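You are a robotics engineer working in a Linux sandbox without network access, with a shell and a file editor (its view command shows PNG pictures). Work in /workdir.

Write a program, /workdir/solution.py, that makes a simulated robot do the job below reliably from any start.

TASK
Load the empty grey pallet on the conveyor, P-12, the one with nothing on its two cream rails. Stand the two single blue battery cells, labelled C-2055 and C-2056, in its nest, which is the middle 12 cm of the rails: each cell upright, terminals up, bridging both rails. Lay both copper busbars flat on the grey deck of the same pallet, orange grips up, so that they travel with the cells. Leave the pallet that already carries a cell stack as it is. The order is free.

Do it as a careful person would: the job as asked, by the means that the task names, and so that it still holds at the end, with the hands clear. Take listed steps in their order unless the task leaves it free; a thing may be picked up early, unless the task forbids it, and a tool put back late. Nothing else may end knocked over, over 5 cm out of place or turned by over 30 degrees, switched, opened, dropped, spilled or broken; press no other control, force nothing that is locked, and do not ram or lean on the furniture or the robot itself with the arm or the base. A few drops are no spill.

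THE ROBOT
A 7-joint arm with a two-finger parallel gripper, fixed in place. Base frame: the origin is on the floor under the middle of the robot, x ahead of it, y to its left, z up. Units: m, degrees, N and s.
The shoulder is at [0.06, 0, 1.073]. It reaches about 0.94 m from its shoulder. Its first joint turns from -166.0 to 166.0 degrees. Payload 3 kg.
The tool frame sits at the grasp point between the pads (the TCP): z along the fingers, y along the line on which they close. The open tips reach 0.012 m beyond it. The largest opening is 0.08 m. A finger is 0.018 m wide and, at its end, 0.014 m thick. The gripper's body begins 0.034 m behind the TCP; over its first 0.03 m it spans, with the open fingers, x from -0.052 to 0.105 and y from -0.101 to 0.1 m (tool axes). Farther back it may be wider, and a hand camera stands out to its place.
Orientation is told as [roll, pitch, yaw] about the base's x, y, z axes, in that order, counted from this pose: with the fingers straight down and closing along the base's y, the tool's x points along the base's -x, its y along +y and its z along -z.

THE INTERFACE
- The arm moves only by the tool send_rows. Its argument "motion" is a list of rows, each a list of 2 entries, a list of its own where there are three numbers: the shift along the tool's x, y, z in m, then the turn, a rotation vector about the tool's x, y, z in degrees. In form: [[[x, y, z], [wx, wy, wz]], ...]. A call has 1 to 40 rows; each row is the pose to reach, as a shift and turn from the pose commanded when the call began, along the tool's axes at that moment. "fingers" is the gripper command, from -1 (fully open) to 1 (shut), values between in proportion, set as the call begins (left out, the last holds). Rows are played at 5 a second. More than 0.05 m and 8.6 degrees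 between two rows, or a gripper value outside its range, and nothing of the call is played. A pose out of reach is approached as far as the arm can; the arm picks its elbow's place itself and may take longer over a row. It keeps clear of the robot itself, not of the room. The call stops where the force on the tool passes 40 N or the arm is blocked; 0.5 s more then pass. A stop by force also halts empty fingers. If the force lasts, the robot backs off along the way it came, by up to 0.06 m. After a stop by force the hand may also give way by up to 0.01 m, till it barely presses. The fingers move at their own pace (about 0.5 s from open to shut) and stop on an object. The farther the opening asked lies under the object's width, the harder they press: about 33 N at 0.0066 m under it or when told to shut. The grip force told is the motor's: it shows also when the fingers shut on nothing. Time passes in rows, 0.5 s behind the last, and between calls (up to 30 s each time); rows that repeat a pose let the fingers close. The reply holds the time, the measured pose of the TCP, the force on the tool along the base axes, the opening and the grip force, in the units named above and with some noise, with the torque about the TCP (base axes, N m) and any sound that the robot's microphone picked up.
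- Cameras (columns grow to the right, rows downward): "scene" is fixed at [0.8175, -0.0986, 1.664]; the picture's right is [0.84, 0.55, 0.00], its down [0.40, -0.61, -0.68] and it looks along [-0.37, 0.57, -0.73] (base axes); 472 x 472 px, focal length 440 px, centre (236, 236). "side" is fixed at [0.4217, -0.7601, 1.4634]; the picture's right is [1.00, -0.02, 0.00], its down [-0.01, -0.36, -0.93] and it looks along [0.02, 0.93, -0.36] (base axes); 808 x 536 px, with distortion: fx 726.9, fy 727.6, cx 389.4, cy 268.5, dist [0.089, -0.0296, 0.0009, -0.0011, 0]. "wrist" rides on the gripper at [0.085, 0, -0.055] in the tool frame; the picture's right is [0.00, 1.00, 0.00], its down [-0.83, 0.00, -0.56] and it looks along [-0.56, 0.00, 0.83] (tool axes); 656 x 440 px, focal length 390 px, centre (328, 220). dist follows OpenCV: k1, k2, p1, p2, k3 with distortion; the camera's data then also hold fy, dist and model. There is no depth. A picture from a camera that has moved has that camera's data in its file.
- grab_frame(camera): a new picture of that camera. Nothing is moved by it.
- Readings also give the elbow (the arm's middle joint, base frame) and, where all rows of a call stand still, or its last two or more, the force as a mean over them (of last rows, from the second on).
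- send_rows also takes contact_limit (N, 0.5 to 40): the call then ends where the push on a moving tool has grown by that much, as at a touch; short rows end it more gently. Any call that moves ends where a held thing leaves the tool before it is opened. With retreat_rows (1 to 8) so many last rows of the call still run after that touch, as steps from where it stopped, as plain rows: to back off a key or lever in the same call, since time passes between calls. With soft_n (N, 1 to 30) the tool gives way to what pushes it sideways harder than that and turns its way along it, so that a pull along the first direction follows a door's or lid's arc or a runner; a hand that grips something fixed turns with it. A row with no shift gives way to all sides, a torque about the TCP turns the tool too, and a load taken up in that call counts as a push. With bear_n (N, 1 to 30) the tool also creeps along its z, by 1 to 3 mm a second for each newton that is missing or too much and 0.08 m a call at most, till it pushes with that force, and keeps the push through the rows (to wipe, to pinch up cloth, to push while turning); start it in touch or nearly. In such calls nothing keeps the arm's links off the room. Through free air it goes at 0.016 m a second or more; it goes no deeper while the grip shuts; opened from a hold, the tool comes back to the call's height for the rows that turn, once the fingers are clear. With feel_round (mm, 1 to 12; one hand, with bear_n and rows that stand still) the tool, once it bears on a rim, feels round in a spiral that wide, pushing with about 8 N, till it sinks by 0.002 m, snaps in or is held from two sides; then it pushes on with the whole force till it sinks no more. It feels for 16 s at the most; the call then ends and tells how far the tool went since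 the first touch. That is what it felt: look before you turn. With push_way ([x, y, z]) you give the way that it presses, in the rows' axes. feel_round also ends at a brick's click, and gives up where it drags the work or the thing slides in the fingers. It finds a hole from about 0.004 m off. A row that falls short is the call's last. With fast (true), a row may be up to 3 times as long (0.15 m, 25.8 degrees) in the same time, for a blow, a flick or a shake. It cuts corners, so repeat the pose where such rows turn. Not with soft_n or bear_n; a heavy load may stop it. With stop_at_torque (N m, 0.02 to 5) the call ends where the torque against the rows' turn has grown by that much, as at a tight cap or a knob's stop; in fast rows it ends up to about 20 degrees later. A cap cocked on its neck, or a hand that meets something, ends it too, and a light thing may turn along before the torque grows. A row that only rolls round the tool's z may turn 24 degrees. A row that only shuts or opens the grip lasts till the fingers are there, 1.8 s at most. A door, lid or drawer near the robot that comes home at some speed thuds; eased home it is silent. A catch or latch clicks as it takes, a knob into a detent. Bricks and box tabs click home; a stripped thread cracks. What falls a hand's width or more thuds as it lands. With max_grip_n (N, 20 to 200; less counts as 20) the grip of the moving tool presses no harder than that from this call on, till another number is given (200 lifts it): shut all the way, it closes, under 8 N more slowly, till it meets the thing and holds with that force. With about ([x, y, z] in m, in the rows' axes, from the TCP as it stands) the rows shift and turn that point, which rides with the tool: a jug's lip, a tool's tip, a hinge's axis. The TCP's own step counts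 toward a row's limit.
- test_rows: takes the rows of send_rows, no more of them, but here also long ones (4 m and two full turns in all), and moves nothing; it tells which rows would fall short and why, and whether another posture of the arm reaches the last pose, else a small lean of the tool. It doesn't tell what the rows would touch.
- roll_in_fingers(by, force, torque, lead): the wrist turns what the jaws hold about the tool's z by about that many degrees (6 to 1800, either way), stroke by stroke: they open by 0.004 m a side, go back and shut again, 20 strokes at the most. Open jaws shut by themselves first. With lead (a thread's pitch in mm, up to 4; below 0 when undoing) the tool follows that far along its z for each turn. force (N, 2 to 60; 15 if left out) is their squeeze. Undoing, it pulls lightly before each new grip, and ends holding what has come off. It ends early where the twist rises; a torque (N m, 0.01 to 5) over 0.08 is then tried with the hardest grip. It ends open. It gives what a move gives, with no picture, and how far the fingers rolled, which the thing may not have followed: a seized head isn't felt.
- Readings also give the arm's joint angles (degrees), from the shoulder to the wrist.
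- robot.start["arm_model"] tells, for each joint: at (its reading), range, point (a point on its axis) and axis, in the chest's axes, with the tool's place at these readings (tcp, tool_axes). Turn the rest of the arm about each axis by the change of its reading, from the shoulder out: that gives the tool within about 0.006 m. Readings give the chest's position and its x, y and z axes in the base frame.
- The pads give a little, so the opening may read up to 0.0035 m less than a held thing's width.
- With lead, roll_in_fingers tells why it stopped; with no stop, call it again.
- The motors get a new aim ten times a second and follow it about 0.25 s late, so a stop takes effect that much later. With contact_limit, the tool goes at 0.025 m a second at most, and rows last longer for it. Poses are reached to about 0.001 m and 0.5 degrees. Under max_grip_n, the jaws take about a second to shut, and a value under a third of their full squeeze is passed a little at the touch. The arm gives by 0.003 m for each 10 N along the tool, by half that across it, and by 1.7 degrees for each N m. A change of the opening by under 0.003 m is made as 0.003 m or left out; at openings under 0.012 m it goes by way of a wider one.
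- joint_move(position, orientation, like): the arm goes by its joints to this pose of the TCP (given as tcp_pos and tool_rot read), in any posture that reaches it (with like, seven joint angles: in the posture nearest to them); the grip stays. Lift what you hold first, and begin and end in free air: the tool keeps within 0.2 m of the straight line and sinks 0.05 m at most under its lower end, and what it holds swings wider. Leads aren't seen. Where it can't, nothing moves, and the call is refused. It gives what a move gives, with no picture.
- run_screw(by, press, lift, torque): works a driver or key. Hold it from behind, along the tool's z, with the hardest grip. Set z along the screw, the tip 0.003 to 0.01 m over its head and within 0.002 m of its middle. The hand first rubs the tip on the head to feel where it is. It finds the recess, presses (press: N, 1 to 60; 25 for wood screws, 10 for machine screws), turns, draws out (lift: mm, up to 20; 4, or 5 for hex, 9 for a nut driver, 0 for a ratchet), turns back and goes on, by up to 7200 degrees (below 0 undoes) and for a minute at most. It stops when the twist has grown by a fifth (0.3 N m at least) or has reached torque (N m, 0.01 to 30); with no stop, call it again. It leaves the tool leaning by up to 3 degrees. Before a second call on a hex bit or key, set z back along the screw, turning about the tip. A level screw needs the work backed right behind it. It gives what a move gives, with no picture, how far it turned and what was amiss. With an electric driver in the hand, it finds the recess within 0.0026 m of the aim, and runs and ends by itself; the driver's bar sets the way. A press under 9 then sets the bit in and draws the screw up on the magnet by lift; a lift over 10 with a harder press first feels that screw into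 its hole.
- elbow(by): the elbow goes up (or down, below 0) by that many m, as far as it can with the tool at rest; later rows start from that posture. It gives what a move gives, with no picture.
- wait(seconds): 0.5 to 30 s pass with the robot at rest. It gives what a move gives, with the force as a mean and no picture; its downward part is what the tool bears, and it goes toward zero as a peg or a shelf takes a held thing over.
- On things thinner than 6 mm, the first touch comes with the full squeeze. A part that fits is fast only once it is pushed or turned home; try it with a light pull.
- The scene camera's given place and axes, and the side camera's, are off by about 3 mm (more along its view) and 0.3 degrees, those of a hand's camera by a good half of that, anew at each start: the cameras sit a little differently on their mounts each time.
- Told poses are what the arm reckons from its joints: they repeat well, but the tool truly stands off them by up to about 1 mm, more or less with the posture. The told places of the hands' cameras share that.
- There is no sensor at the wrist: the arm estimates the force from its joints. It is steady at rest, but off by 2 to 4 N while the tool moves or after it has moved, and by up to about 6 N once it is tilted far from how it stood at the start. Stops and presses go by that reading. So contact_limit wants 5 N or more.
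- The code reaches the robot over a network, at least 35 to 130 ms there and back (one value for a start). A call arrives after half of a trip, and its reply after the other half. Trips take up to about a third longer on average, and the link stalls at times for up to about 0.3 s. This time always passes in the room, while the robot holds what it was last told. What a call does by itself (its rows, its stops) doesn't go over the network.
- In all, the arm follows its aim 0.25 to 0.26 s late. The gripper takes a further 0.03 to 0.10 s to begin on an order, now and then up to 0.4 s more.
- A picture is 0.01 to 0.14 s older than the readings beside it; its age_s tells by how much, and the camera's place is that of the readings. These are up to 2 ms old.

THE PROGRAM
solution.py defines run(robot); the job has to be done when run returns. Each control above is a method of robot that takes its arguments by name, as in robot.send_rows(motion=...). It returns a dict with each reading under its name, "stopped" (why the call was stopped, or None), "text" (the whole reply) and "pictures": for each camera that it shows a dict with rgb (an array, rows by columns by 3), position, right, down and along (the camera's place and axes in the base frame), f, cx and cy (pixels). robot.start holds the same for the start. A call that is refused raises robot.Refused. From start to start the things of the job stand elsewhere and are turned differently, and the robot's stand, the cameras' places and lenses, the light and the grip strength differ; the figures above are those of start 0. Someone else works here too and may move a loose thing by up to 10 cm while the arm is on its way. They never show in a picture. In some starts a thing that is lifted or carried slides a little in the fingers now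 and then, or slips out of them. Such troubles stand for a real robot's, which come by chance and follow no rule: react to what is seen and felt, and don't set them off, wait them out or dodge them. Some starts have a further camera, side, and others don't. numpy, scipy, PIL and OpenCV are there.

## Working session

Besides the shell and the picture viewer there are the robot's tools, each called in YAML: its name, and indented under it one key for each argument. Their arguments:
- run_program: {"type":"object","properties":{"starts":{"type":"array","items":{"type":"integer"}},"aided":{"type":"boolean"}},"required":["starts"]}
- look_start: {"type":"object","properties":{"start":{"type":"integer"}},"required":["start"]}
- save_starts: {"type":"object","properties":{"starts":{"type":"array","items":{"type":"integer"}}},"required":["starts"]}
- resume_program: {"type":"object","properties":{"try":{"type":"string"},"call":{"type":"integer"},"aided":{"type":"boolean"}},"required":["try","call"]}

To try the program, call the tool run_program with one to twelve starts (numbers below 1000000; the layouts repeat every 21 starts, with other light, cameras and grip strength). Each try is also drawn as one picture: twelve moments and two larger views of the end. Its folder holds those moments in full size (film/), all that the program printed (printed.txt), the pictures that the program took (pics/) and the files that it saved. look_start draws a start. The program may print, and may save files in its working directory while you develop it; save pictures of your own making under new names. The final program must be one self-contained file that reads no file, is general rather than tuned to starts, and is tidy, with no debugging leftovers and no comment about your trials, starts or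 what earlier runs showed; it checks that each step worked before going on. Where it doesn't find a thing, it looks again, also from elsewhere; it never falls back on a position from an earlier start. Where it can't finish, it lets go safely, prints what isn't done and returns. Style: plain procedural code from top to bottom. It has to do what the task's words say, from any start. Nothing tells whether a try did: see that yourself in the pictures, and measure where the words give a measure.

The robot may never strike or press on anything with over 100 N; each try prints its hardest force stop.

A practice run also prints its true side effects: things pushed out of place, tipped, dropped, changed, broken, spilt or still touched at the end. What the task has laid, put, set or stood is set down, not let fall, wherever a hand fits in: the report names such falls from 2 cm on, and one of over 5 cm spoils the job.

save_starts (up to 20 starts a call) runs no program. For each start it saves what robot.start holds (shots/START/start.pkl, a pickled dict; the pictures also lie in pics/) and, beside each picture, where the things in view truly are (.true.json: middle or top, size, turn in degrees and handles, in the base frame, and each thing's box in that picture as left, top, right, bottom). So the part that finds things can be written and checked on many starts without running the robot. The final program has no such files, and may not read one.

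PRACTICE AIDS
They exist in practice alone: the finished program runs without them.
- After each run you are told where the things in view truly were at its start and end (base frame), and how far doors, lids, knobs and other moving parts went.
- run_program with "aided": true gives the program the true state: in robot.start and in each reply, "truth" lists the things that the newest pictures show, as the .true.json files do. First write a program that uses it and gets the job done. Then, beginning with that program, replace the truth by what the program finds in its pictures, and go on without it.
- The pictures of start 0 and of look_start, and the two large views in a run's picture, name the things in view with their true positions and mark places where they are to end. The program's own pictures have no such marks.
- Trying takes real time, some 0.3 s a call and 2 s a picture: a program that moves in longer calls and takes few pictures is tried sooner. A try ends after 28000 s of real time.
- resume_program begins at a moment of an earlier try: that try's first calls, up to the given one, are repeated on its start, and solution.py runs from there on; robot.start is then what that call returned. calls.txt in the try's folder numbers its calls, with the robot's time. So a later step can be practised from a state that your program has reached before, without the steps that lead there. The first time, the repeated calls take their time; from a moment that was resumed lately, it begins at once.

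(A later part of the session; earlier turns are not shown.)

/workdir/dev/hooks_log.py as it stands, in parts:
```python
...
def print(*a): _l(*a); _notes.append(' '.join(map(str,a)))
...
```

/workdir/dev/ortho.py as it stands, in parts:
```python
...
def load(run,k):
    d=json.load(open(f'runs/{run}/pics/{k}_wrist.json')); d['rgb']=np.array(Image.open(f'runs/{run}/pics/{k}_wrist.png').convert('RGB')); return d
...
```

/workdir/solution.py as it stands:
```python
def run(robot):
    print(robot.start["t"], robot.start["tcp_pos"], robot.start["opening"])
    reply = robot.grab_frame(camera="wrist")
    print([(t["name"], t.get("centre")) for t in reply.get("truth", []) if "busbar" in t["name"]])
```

```bash
cd /workdir && cp final_v1.py solution.py && cmp solution.py runs/050_start423/solution.py && cmp solution.py runs/049_start400/solution.py && md5sum solution.py && python - <<'PY'
import glob,json,numpy as np
from PIL import Image,ImageDraw
dirs=sorted(glob.glob('runs/049_*')+glob.glob('runs/050_*'))
W,H=440,220
im=Image.new('RGB',(W*4,H*6))
for i,d in enumerate(dirs):
    js=sorted(glob.glob(d+'/pics/*_wrist.json'))
    P=[np.array(json.load(open(j))['position']) for j in js]
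    k=[n for n,p in enumerate(P) if np.linalg.norm(p-P[3])<0.015][-1]
    p=Image.open(js[k].replace('.json','.png')).crop((0,0,656,328)).resize((W,H),Image.LANCZOS)
    ImageDraw.Draw(p).text((4,H-14),d[-3:]+f' view {k+1}/{len(js)}',fill='yellow')
    im.paste(p,((i%4)*W,(i//4)*H))
im.save('/tmp/ends24.png')
PY
grep -l "not in the fingers" runs/049_*/printed.txt runs/050_*/printed.txt | wc -l; cat runs/049_*/printed.txt runs/050_*/printed.txt | sort | uniq -c
```

```text
3df497b0a7d694936e8541f2667cb646  solution.py
13
     24 Done: 2 of 2 busbars lie on the deck.
     24 Done: 2 of 2 cells stand in the nest.
     18 The busbar is not in the fingers.
      8 The cell is not in the fingers.
```

View /tmp/ends24.png

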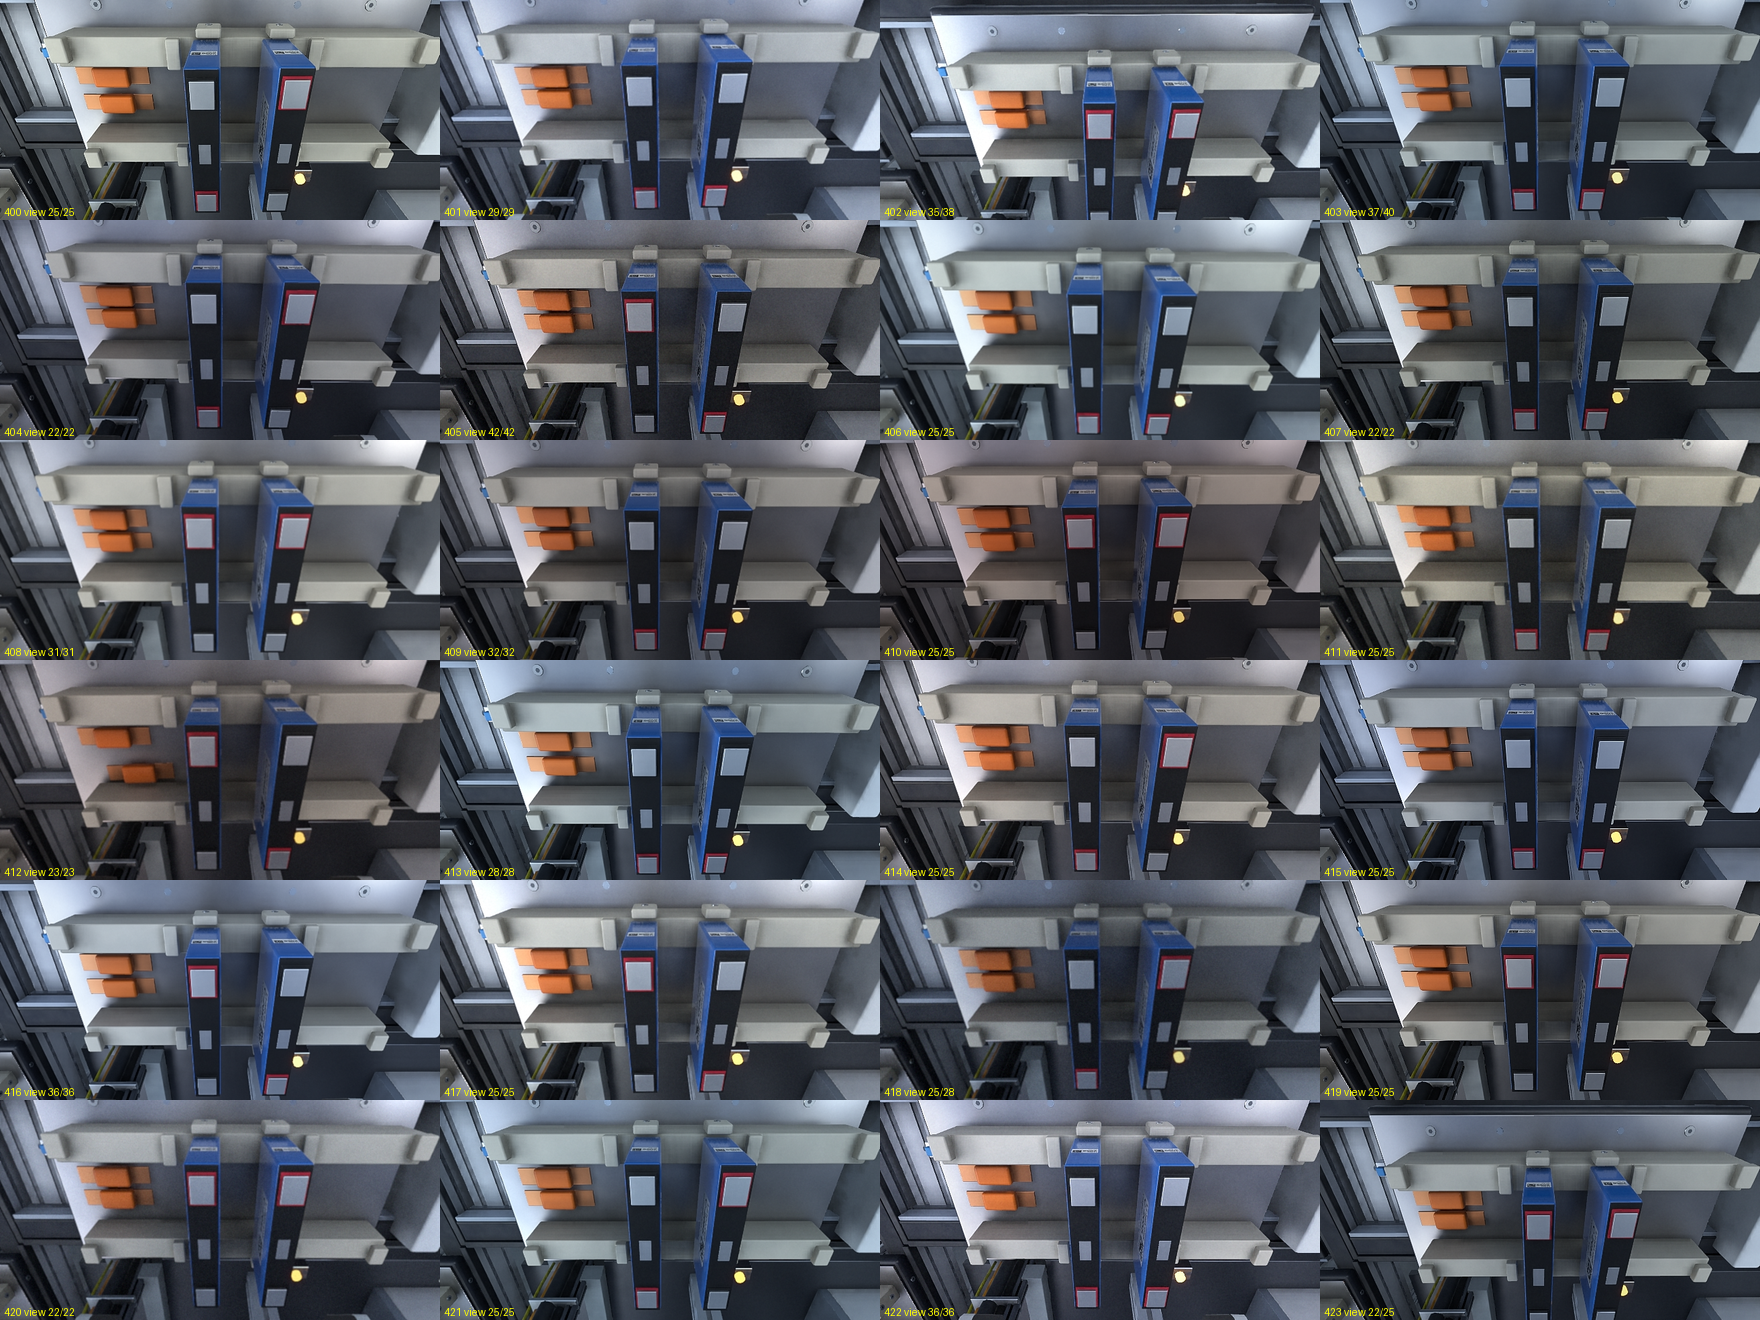

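```bash
cd /workdir && for s in 413 416 417 418 419 422; do echo "== $s"; python - <<PY
rows=[l.split() for l in open('runs/050_start$s/calls.txt')]
t0=0;out=[]
for r in rows:
    t=float(r[1]); k=r[3]
    out.append('|' if k=='grab_frame' else ('J' if k=='joint_move' else '')+f'{t-t0:.1f}')
    t0=t
print(' '.join(out))
PY
done; python -c "import ast;ast.parse(open('solution.py').read())" && md5sum solution.py && tail -15 solution.py
```

```text
== 413
| 3.9 | 4.4 | 4.5 | 6.0 | 9.4 | 2.4 2.3 2.4 1.4 | 3.1 | 5.6 0.9 | 2.0 2.7 1.3 2.0 2.4 1.6 | 7.5 | 10.2 1.1 | 2.2 2.6 2.1 1.4 | 2.9 | 5.4 1.3 | 1.9 2.9 1.4 2.0 2.1 2.0 | 7.3 | 6.6 | 2.5 3.6 2.1 1.4 1.8 4.6 1.2 2.8 1.4 1.9 3.6 2.2 | 7.9 | J4.1 3.8 | 2.2 3.5 2.4 1.6 1.5 1.8 4.4 4.4 | 8.4 | 8.1 | 3.8 3.5 2.4 1.4 1.3 2.8 1.4 2.9 1.4 1.8 4.2 3.5 | 7.7 | 7.9 | 2.6 3.3 2.2 1.3 1.8 4.2 1.4 3.0 1.3 1.8 3.6 1.9 |
== 416
| 3.9 | 4.2 | 4.3 | 6.4 | 9.8 | 2.2 2.6 2.1 1.3 | 2.6 1.4 1.9 2.0 3.3 | 6.7 | 11.5 | 2.3 2.5 2.4 1.3 | 2.2 1.3 1.8 2.6 4.1 | 6.3 | 10.5 1.0 | 2.2 2.6 2.1 1.3 | 3.0 | 5.5 2.1 | 1.8 3.0 1.1 1.9 2.4 1.7 | 6.7 | 6.3 | 2.4 3.4 2.3 1.3 1.8 4.6 1.3 2.6 1.4 1.9 3.3 2.2 | 6.4 | 7.6 | 3.0 2.5 2.4 1.5 1.7 2.4 1.5 1.9 4.0 4.4 | 7.8 | J5.9 5.0 | 3.2 2.5 2.1 1.6 1.7 4.8 2.7 2.2 1.9 3.2 3.7 | 7.3 | 6.4 | 2.9 2.6 2.3 1.3 | 2.8 | 5.0 | 1.7 2.8 1.4 1.9 2.3 1.6 | 7.8 | 5.3 | 2.4 3.3 2.2 1.3 2.6 4.7 1.2 1.1 3.0 1.4 1.9 3.5 2.0 |
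== 417
| 5.2 | 4.6 | 4.5 | J4.2 4.2 | 9.2 | 2.4 2.6 2.2 1.4 | 3.1 | 5.3 1.0 | 2.0 2.7 2.2 2.0 2.2 1.6 | 6.7 | J6.1 2.6 | 2.6 2.6 2.2 1.7 | 3.0 | 5.4 1.2 | 2.0 2.5 1.3 2.0 2.5 1.8 | 6.9 | 5.9 | 2.5 3.4 2.4 1.4 1.9 5.0 1.2 1.4 2.8 1.5 1.8 3.8 2.0 | 6.9 | J5.0 5.0 | 2.3 3.6 2.4 1.7 1.5 1.8 4.5 4.6 | 8.0 | J5.6 3.4 | 4.8 3.6 2.4 1.4 1.9 4.8 1.1 1.3 2.9 1.3 2.0 3.7 1.9 |
== 418
| 5.4 | 4.4 | 4.3 | 6.0 | 9.0 | 3.3 2.6 2.3 1.5 | 3.2 | 5.6 1.4 | 1.7 2.9 1.6 2.0 2.4 1.6 | 7.9 | 7.8 | 2.5 2.6 2.4 1.4 | 3.1 | 4.9 | 1.9 2.8 1.6 2.0 2.4 1.8 | 7.9 | 7.6 | 2.6 3.4 2.4 1.4 1.5 2.0 4.5 4.4 | 6.9 | 6.6 | 2.4 3.6 2.2 1.4 1.8 4.8 1.4 1.4 2.9 1.4 1.8 3.6 2.0 | 8.1 | J5.6 3.2 | 2.6 3.3 2.4 1.4 2.4 4.9 1.4 1.3 2.9 1.3 1.8 3.6 2.0 | 8.0 | 3.8 4.0 | 7.2 2.2 |
== 419
| 3.9 | 4.4 | 4.1 | 6.4 | 9.6 | 2.2 2.5 2.2 1.3 | 3.0 | 5.5 1.6 | 1.8 2.8 1.3 2.0 2.3 1.8 | 7.9 | 8.4 | 3.1 2.4 2.3 1.4 | 2.9 | 5.3 | 1.6 2.7 1.4 1.9 2.2 1.7 | 7.9 | J5.9 3.0 | 2.5 3.6 2.3 1.6 1.5 2.0 4.4 4.7 | 6.9 | 5.9 | 2.3 3.6 2.1 1.9 1.7 4.6 1.2 2.8 1.1 2.0 3.5 2.0 | 7.7 | 6.8 | 2.5 3.5 2.2 1.4 1.8 4.7 1.4 2.7 1.4 1.7 3.4 1.9 |
== 422
| 6.2 | 4.4 | 4.5 | J4.5 4.2 | 8.8 | 2.6 2.4 2.2 1.4 | 3.1 | 5.6 1.0 | 2.0 2.8 1.4 2.1 2.4 1.7 | 6.9 | 7.8 | 3.2 2.4 2.5 1.4 | 2.3 1.4 2.0 2.7 4.4 | 6.2 | J5.4 3.1 | 2.9 2.7 2.4 1.4 | 1.9 1.4 1.9 2.6 4.0 | 5.9 | 6.1 | 2.9 2.6 2.4 1.4 | 3.1 | 5.5 1.0 | 1.9 2.9 1.9 2.0 2.2 1.8 | 7.0 | 6.7 | 2.5 3.4 2.4 1.5 1.8 2.0 1.6 2.0 3.3 4.4 | 7.2 | 6.5 | 2.6 3.6 2.2 1.6 2.0 2.1 4.5 4.4 | 6.5 | J4.7 3.2 | 2.4 3.7 2.2 1.4 1.8 4.9 1.3 3.1 1.4 2.0 3.6 2.1 | 7.9 | 6.7 | 2.2 3.7 2.3 1.4 1.9 4.9 1.4 1.4 2.9 1.4 2.0 3.5 2.2 |
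3df497b0a7d694936e8541f2667cb646  solution.py

def run(robot):
    job = {"robot": robot, "reply": robot.start, "bias": np.zeros(3), "things": [], "failed": [], "laid": []}
    if not find_pallet(job):
        print("Not done: the empty pallet was not found, so nothing is loaded.")
        return
    setbacks = 0
    for steps_left in range(MOST_STEPS, -1, -1):
        survey(job, setbacks)
        thing, plan = choose_step(job)
        loaded = not thing and sum(in_place(job, other) for other in job["things"]) == 4
        if loaded or setbacks == MOST_SETBACKS or not steps_left:
            break
        setbacks = 0 if thing and take_step(job, thing, plan) else setbacks + 1
    report(job)
```

```bash
cd /workdir && python - <<'PY'
import glob,json,numpy as np
from PIL import Image,ImageDraw
cases=[]
for d in sorted(glob.glob('runs/049_*')+glob.glob('runs/050_*')):
    rows=[l.split() for l in open(d+'/calls.txt')]
    g=[i for i,r in enumerate(rows) if r[3]=='grab_frame']
    T=[float(r[1]) for r in rows]
    for n,(a,b) in enumerate(zip(g,g[1:])):
        dt=np.diff(T[a:b])
        if len(dt)==8 and dt[1]>3 and dt[4]<1.7: cases.append((d,n,a+1,dt.round(1).tolist()))
for c in cases: print(c)
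W,H=440,295
im=Image.new('RGB',(W*4,H*len(cases)))
for i,(d,n,a,_) in enumerate(cases):
    js=sorted(glob.glob(d+'/pics/*_wrist.png'))   # js[0] is the start picture, grab n (n>=1) is js[n]
    for j,k in enumerate((n-1,n,n+2,n+3)):
        p=Image.open(js[k]).resize((W,H),Image.LANCZOS)
        ImageDraw.Draw(p).text((4,H-14),d[-3:]+' '+('tray before','close before','tray after','next')[j],fill='yellow')
        im.paste(p,(j*W,i*H))
im.save('/tmp/missed.png'); print(im.size)
PY
```

```text
('runs/049_start403', 27, 99, [2.5, 3.5, 2.2, 1.4, 1.5, 1.8, 4.4, 3.7])
('runs/049_start405', 34, 133, [2.5, 3.3, 2.2, 1.6, 1.5, 1.8, 4.2, 3.6])
('runs/050_start413', 20, 72, [2.2, 3.5, 2.4, 1.6, 1.5, 1.8, 4.4, 4.4])
('runs/050_start417', 20, 74, [2.3, 3.6, 2.4, 1.7, 1.5, 1.8, 4.5, 4.6])
('runs/050_start418', 17, 52, [2.6, 3.4, 2.4, 1.4, 1.5, 2.0, 4.5, 4.4])
('runs/050_start419', 17, 53, [2.5, 3.6, 2.3, 1.6, 1.5, 2.0, 4.4, 4.7])
(1760, 1770)
```

View /tmp/missed.png

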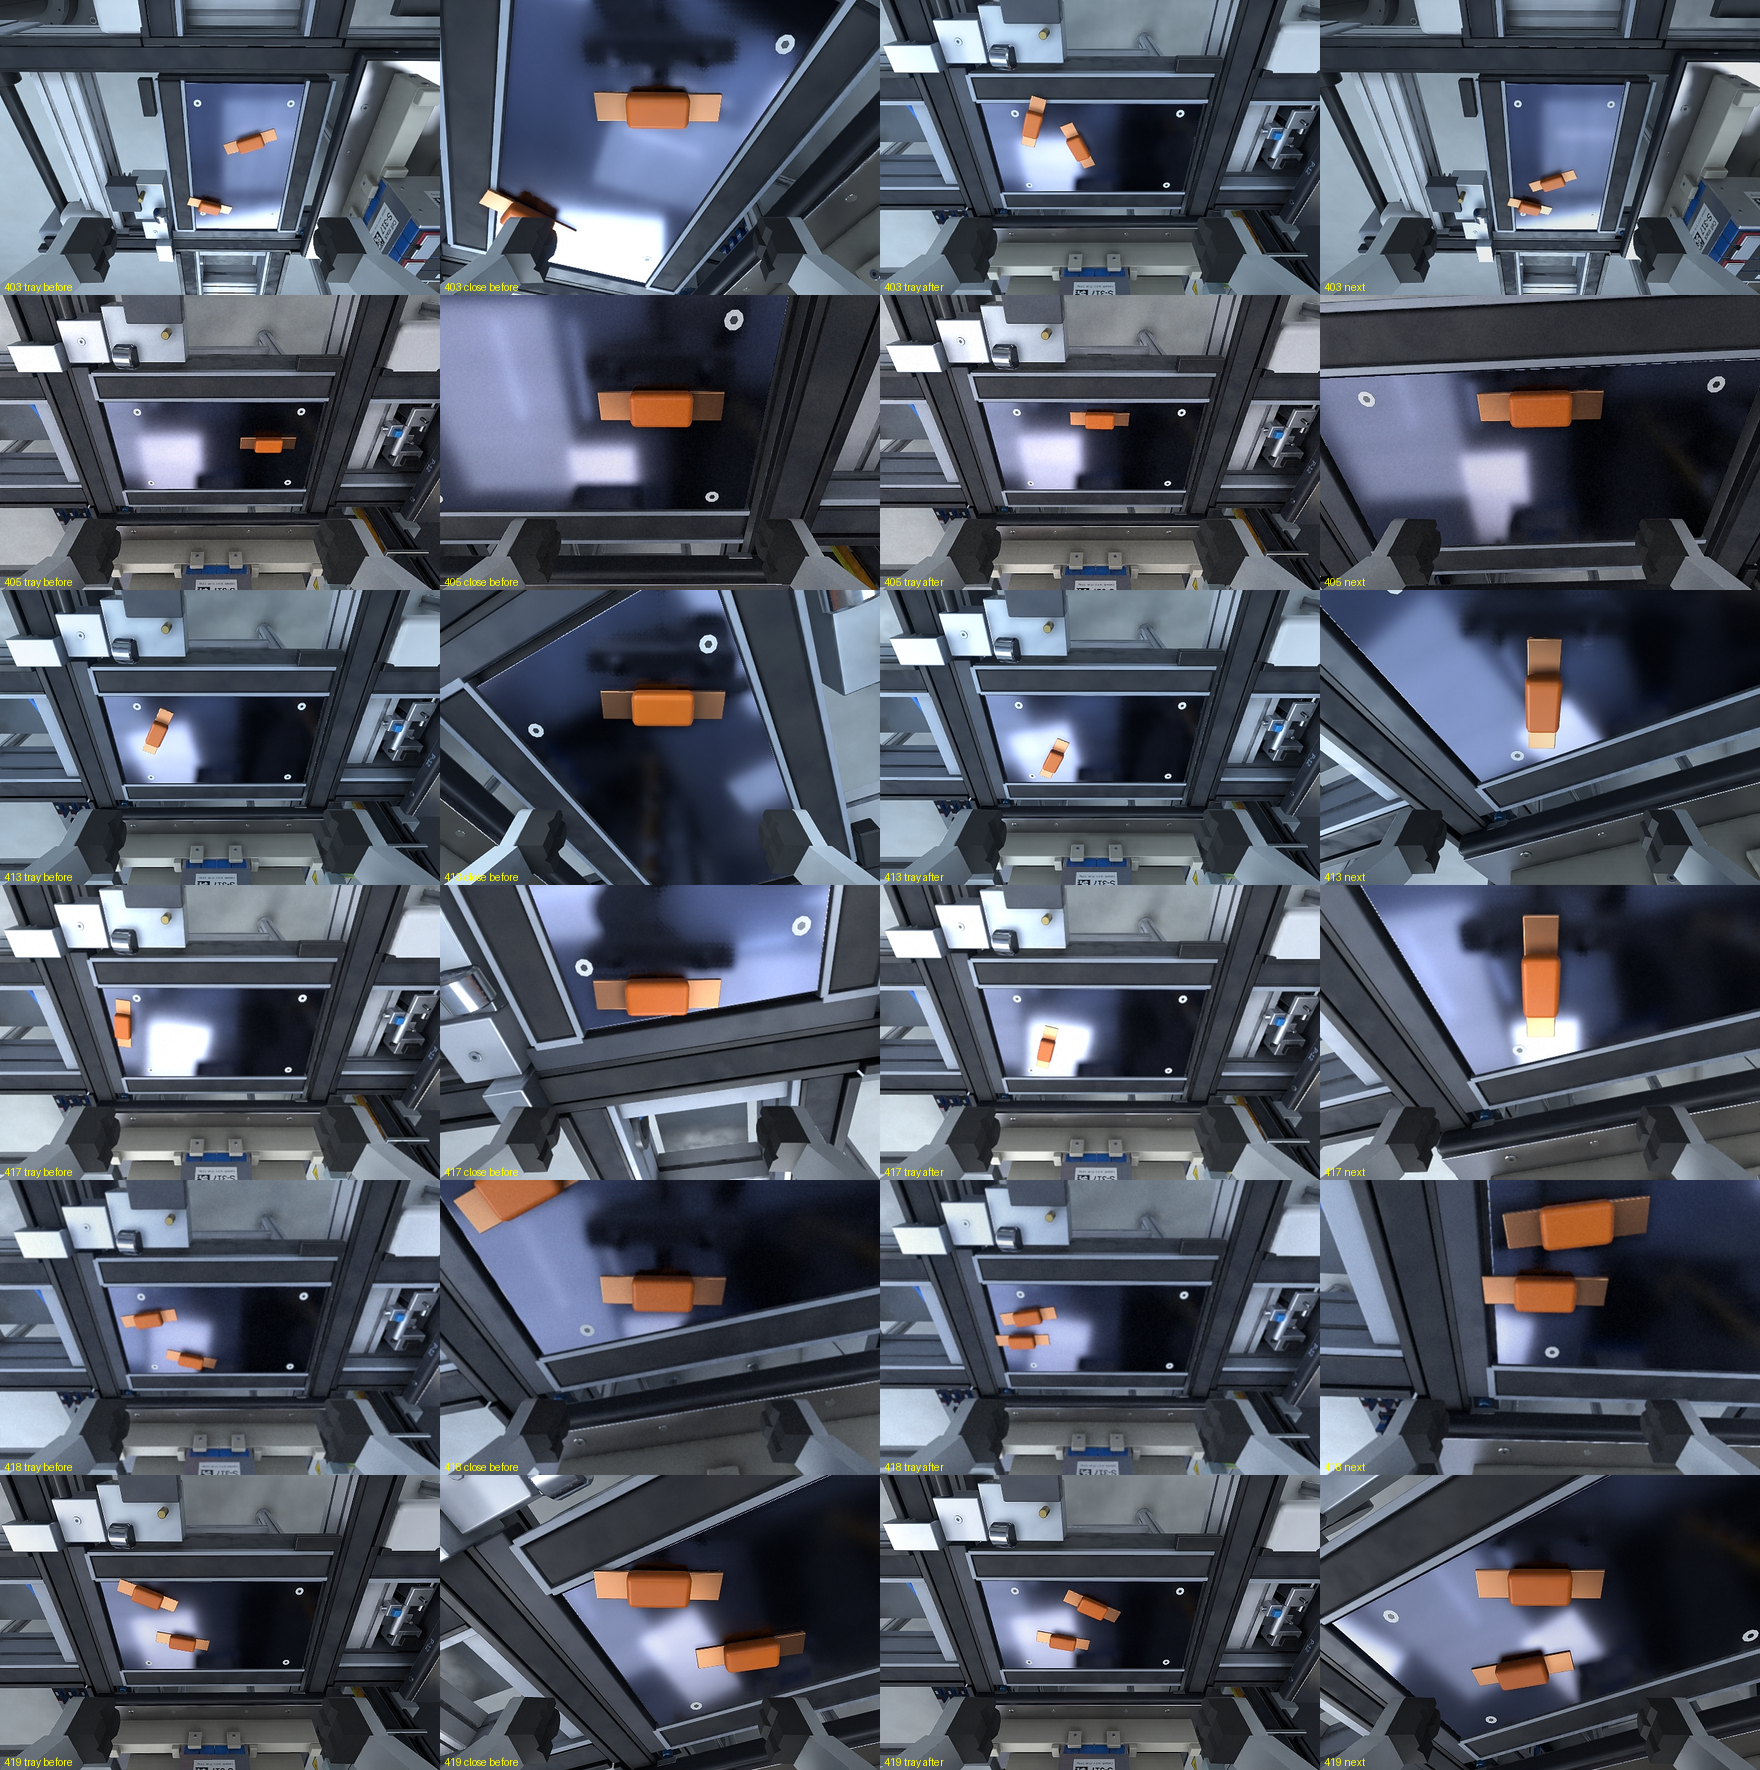

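```bash
cd /workdir && python - <<'PY'
import glob,json,numpy as np
from PIL import Image,ImageDraw
tiles=[]
for d in sorted(glob.glob('runs/049_*')+glob.glob('runs/050_*')):
    rows=[l.split() for l in open(d+'/calls.txt')]
    g=[i for i,r in enumerate(rows) if r[3]=='grab_frame']
    T=[float(r[1]) for r in rows]
    js=sorted(glob.glob(d+'/pics/*_wrist.png'))
    for n,(a,b) in enumerate(zip(g,g[1:])):
        dt=np.diff(T[a:b])
        if len(dt)==5 and n>3: tiles.append((js[n+2],d[-3:]+' tray after cell slip'))
        if d.endswith('422') and len(dt)==8: tiles+= [(js[n-1],'422 before empty grip'),(js[n+2],'422 after empty grip')]
W,H=400,268
im=Image.new('RGB',(W*4,H*((len(tiles)+3)//4)))
for i,(f,t) in enumerate(tiles):
    p=Image.open(f).resize((W,H),Image.LANCZOS); ImageDraw.Draw(p).text((4,H-14),t,fill='yellow'); im.paste(p,((i%4)*W,(i//4)*H))
im.save('/tmp/slips.png'); print(len(tiles))
PY
cmp solution.py final_v1.py && echo same
```

```text
10
same
```

View /tmp/slips.png

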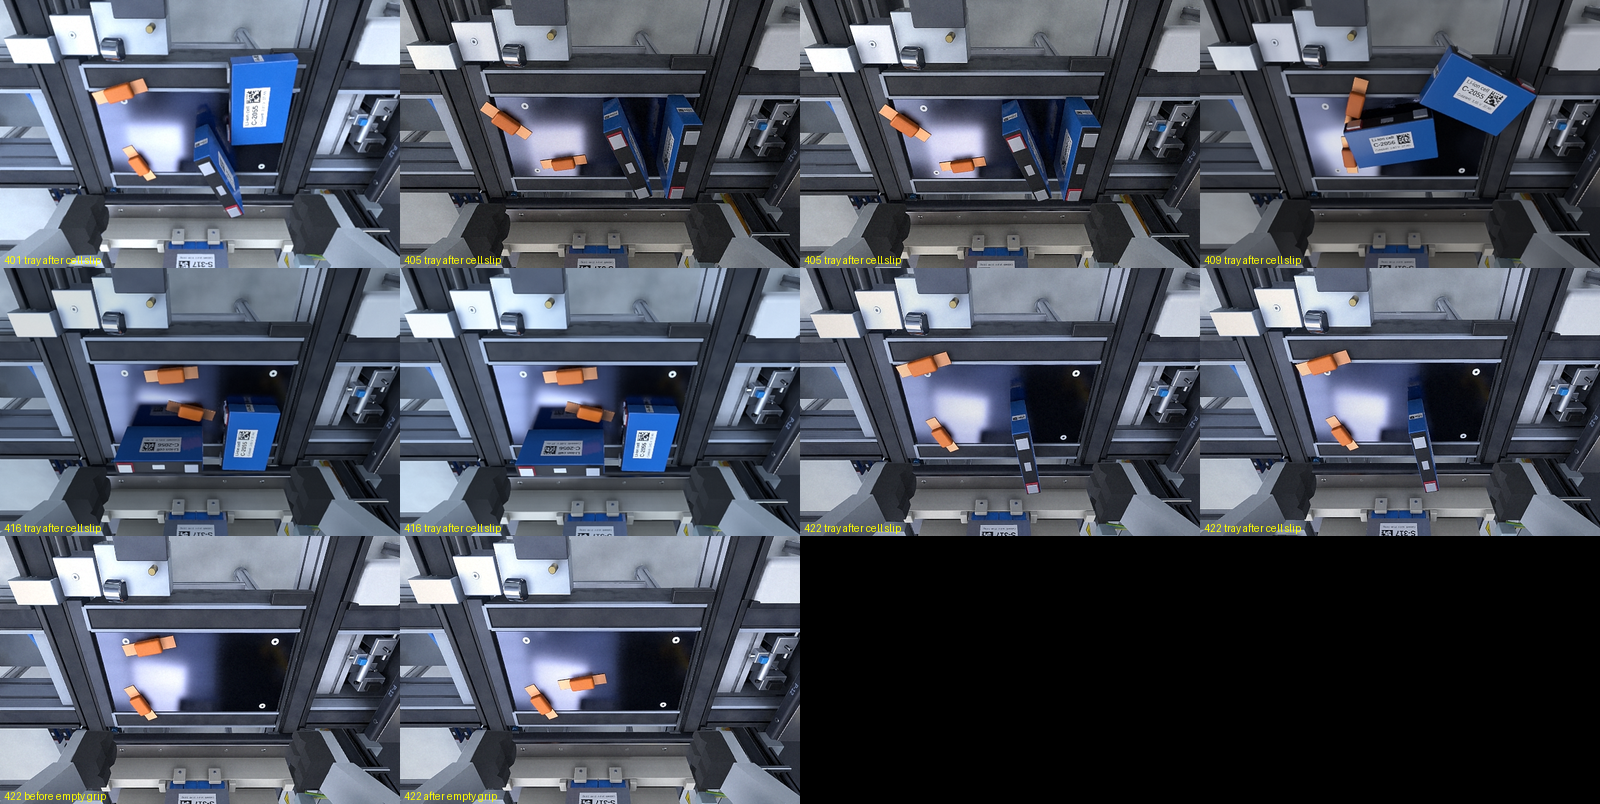

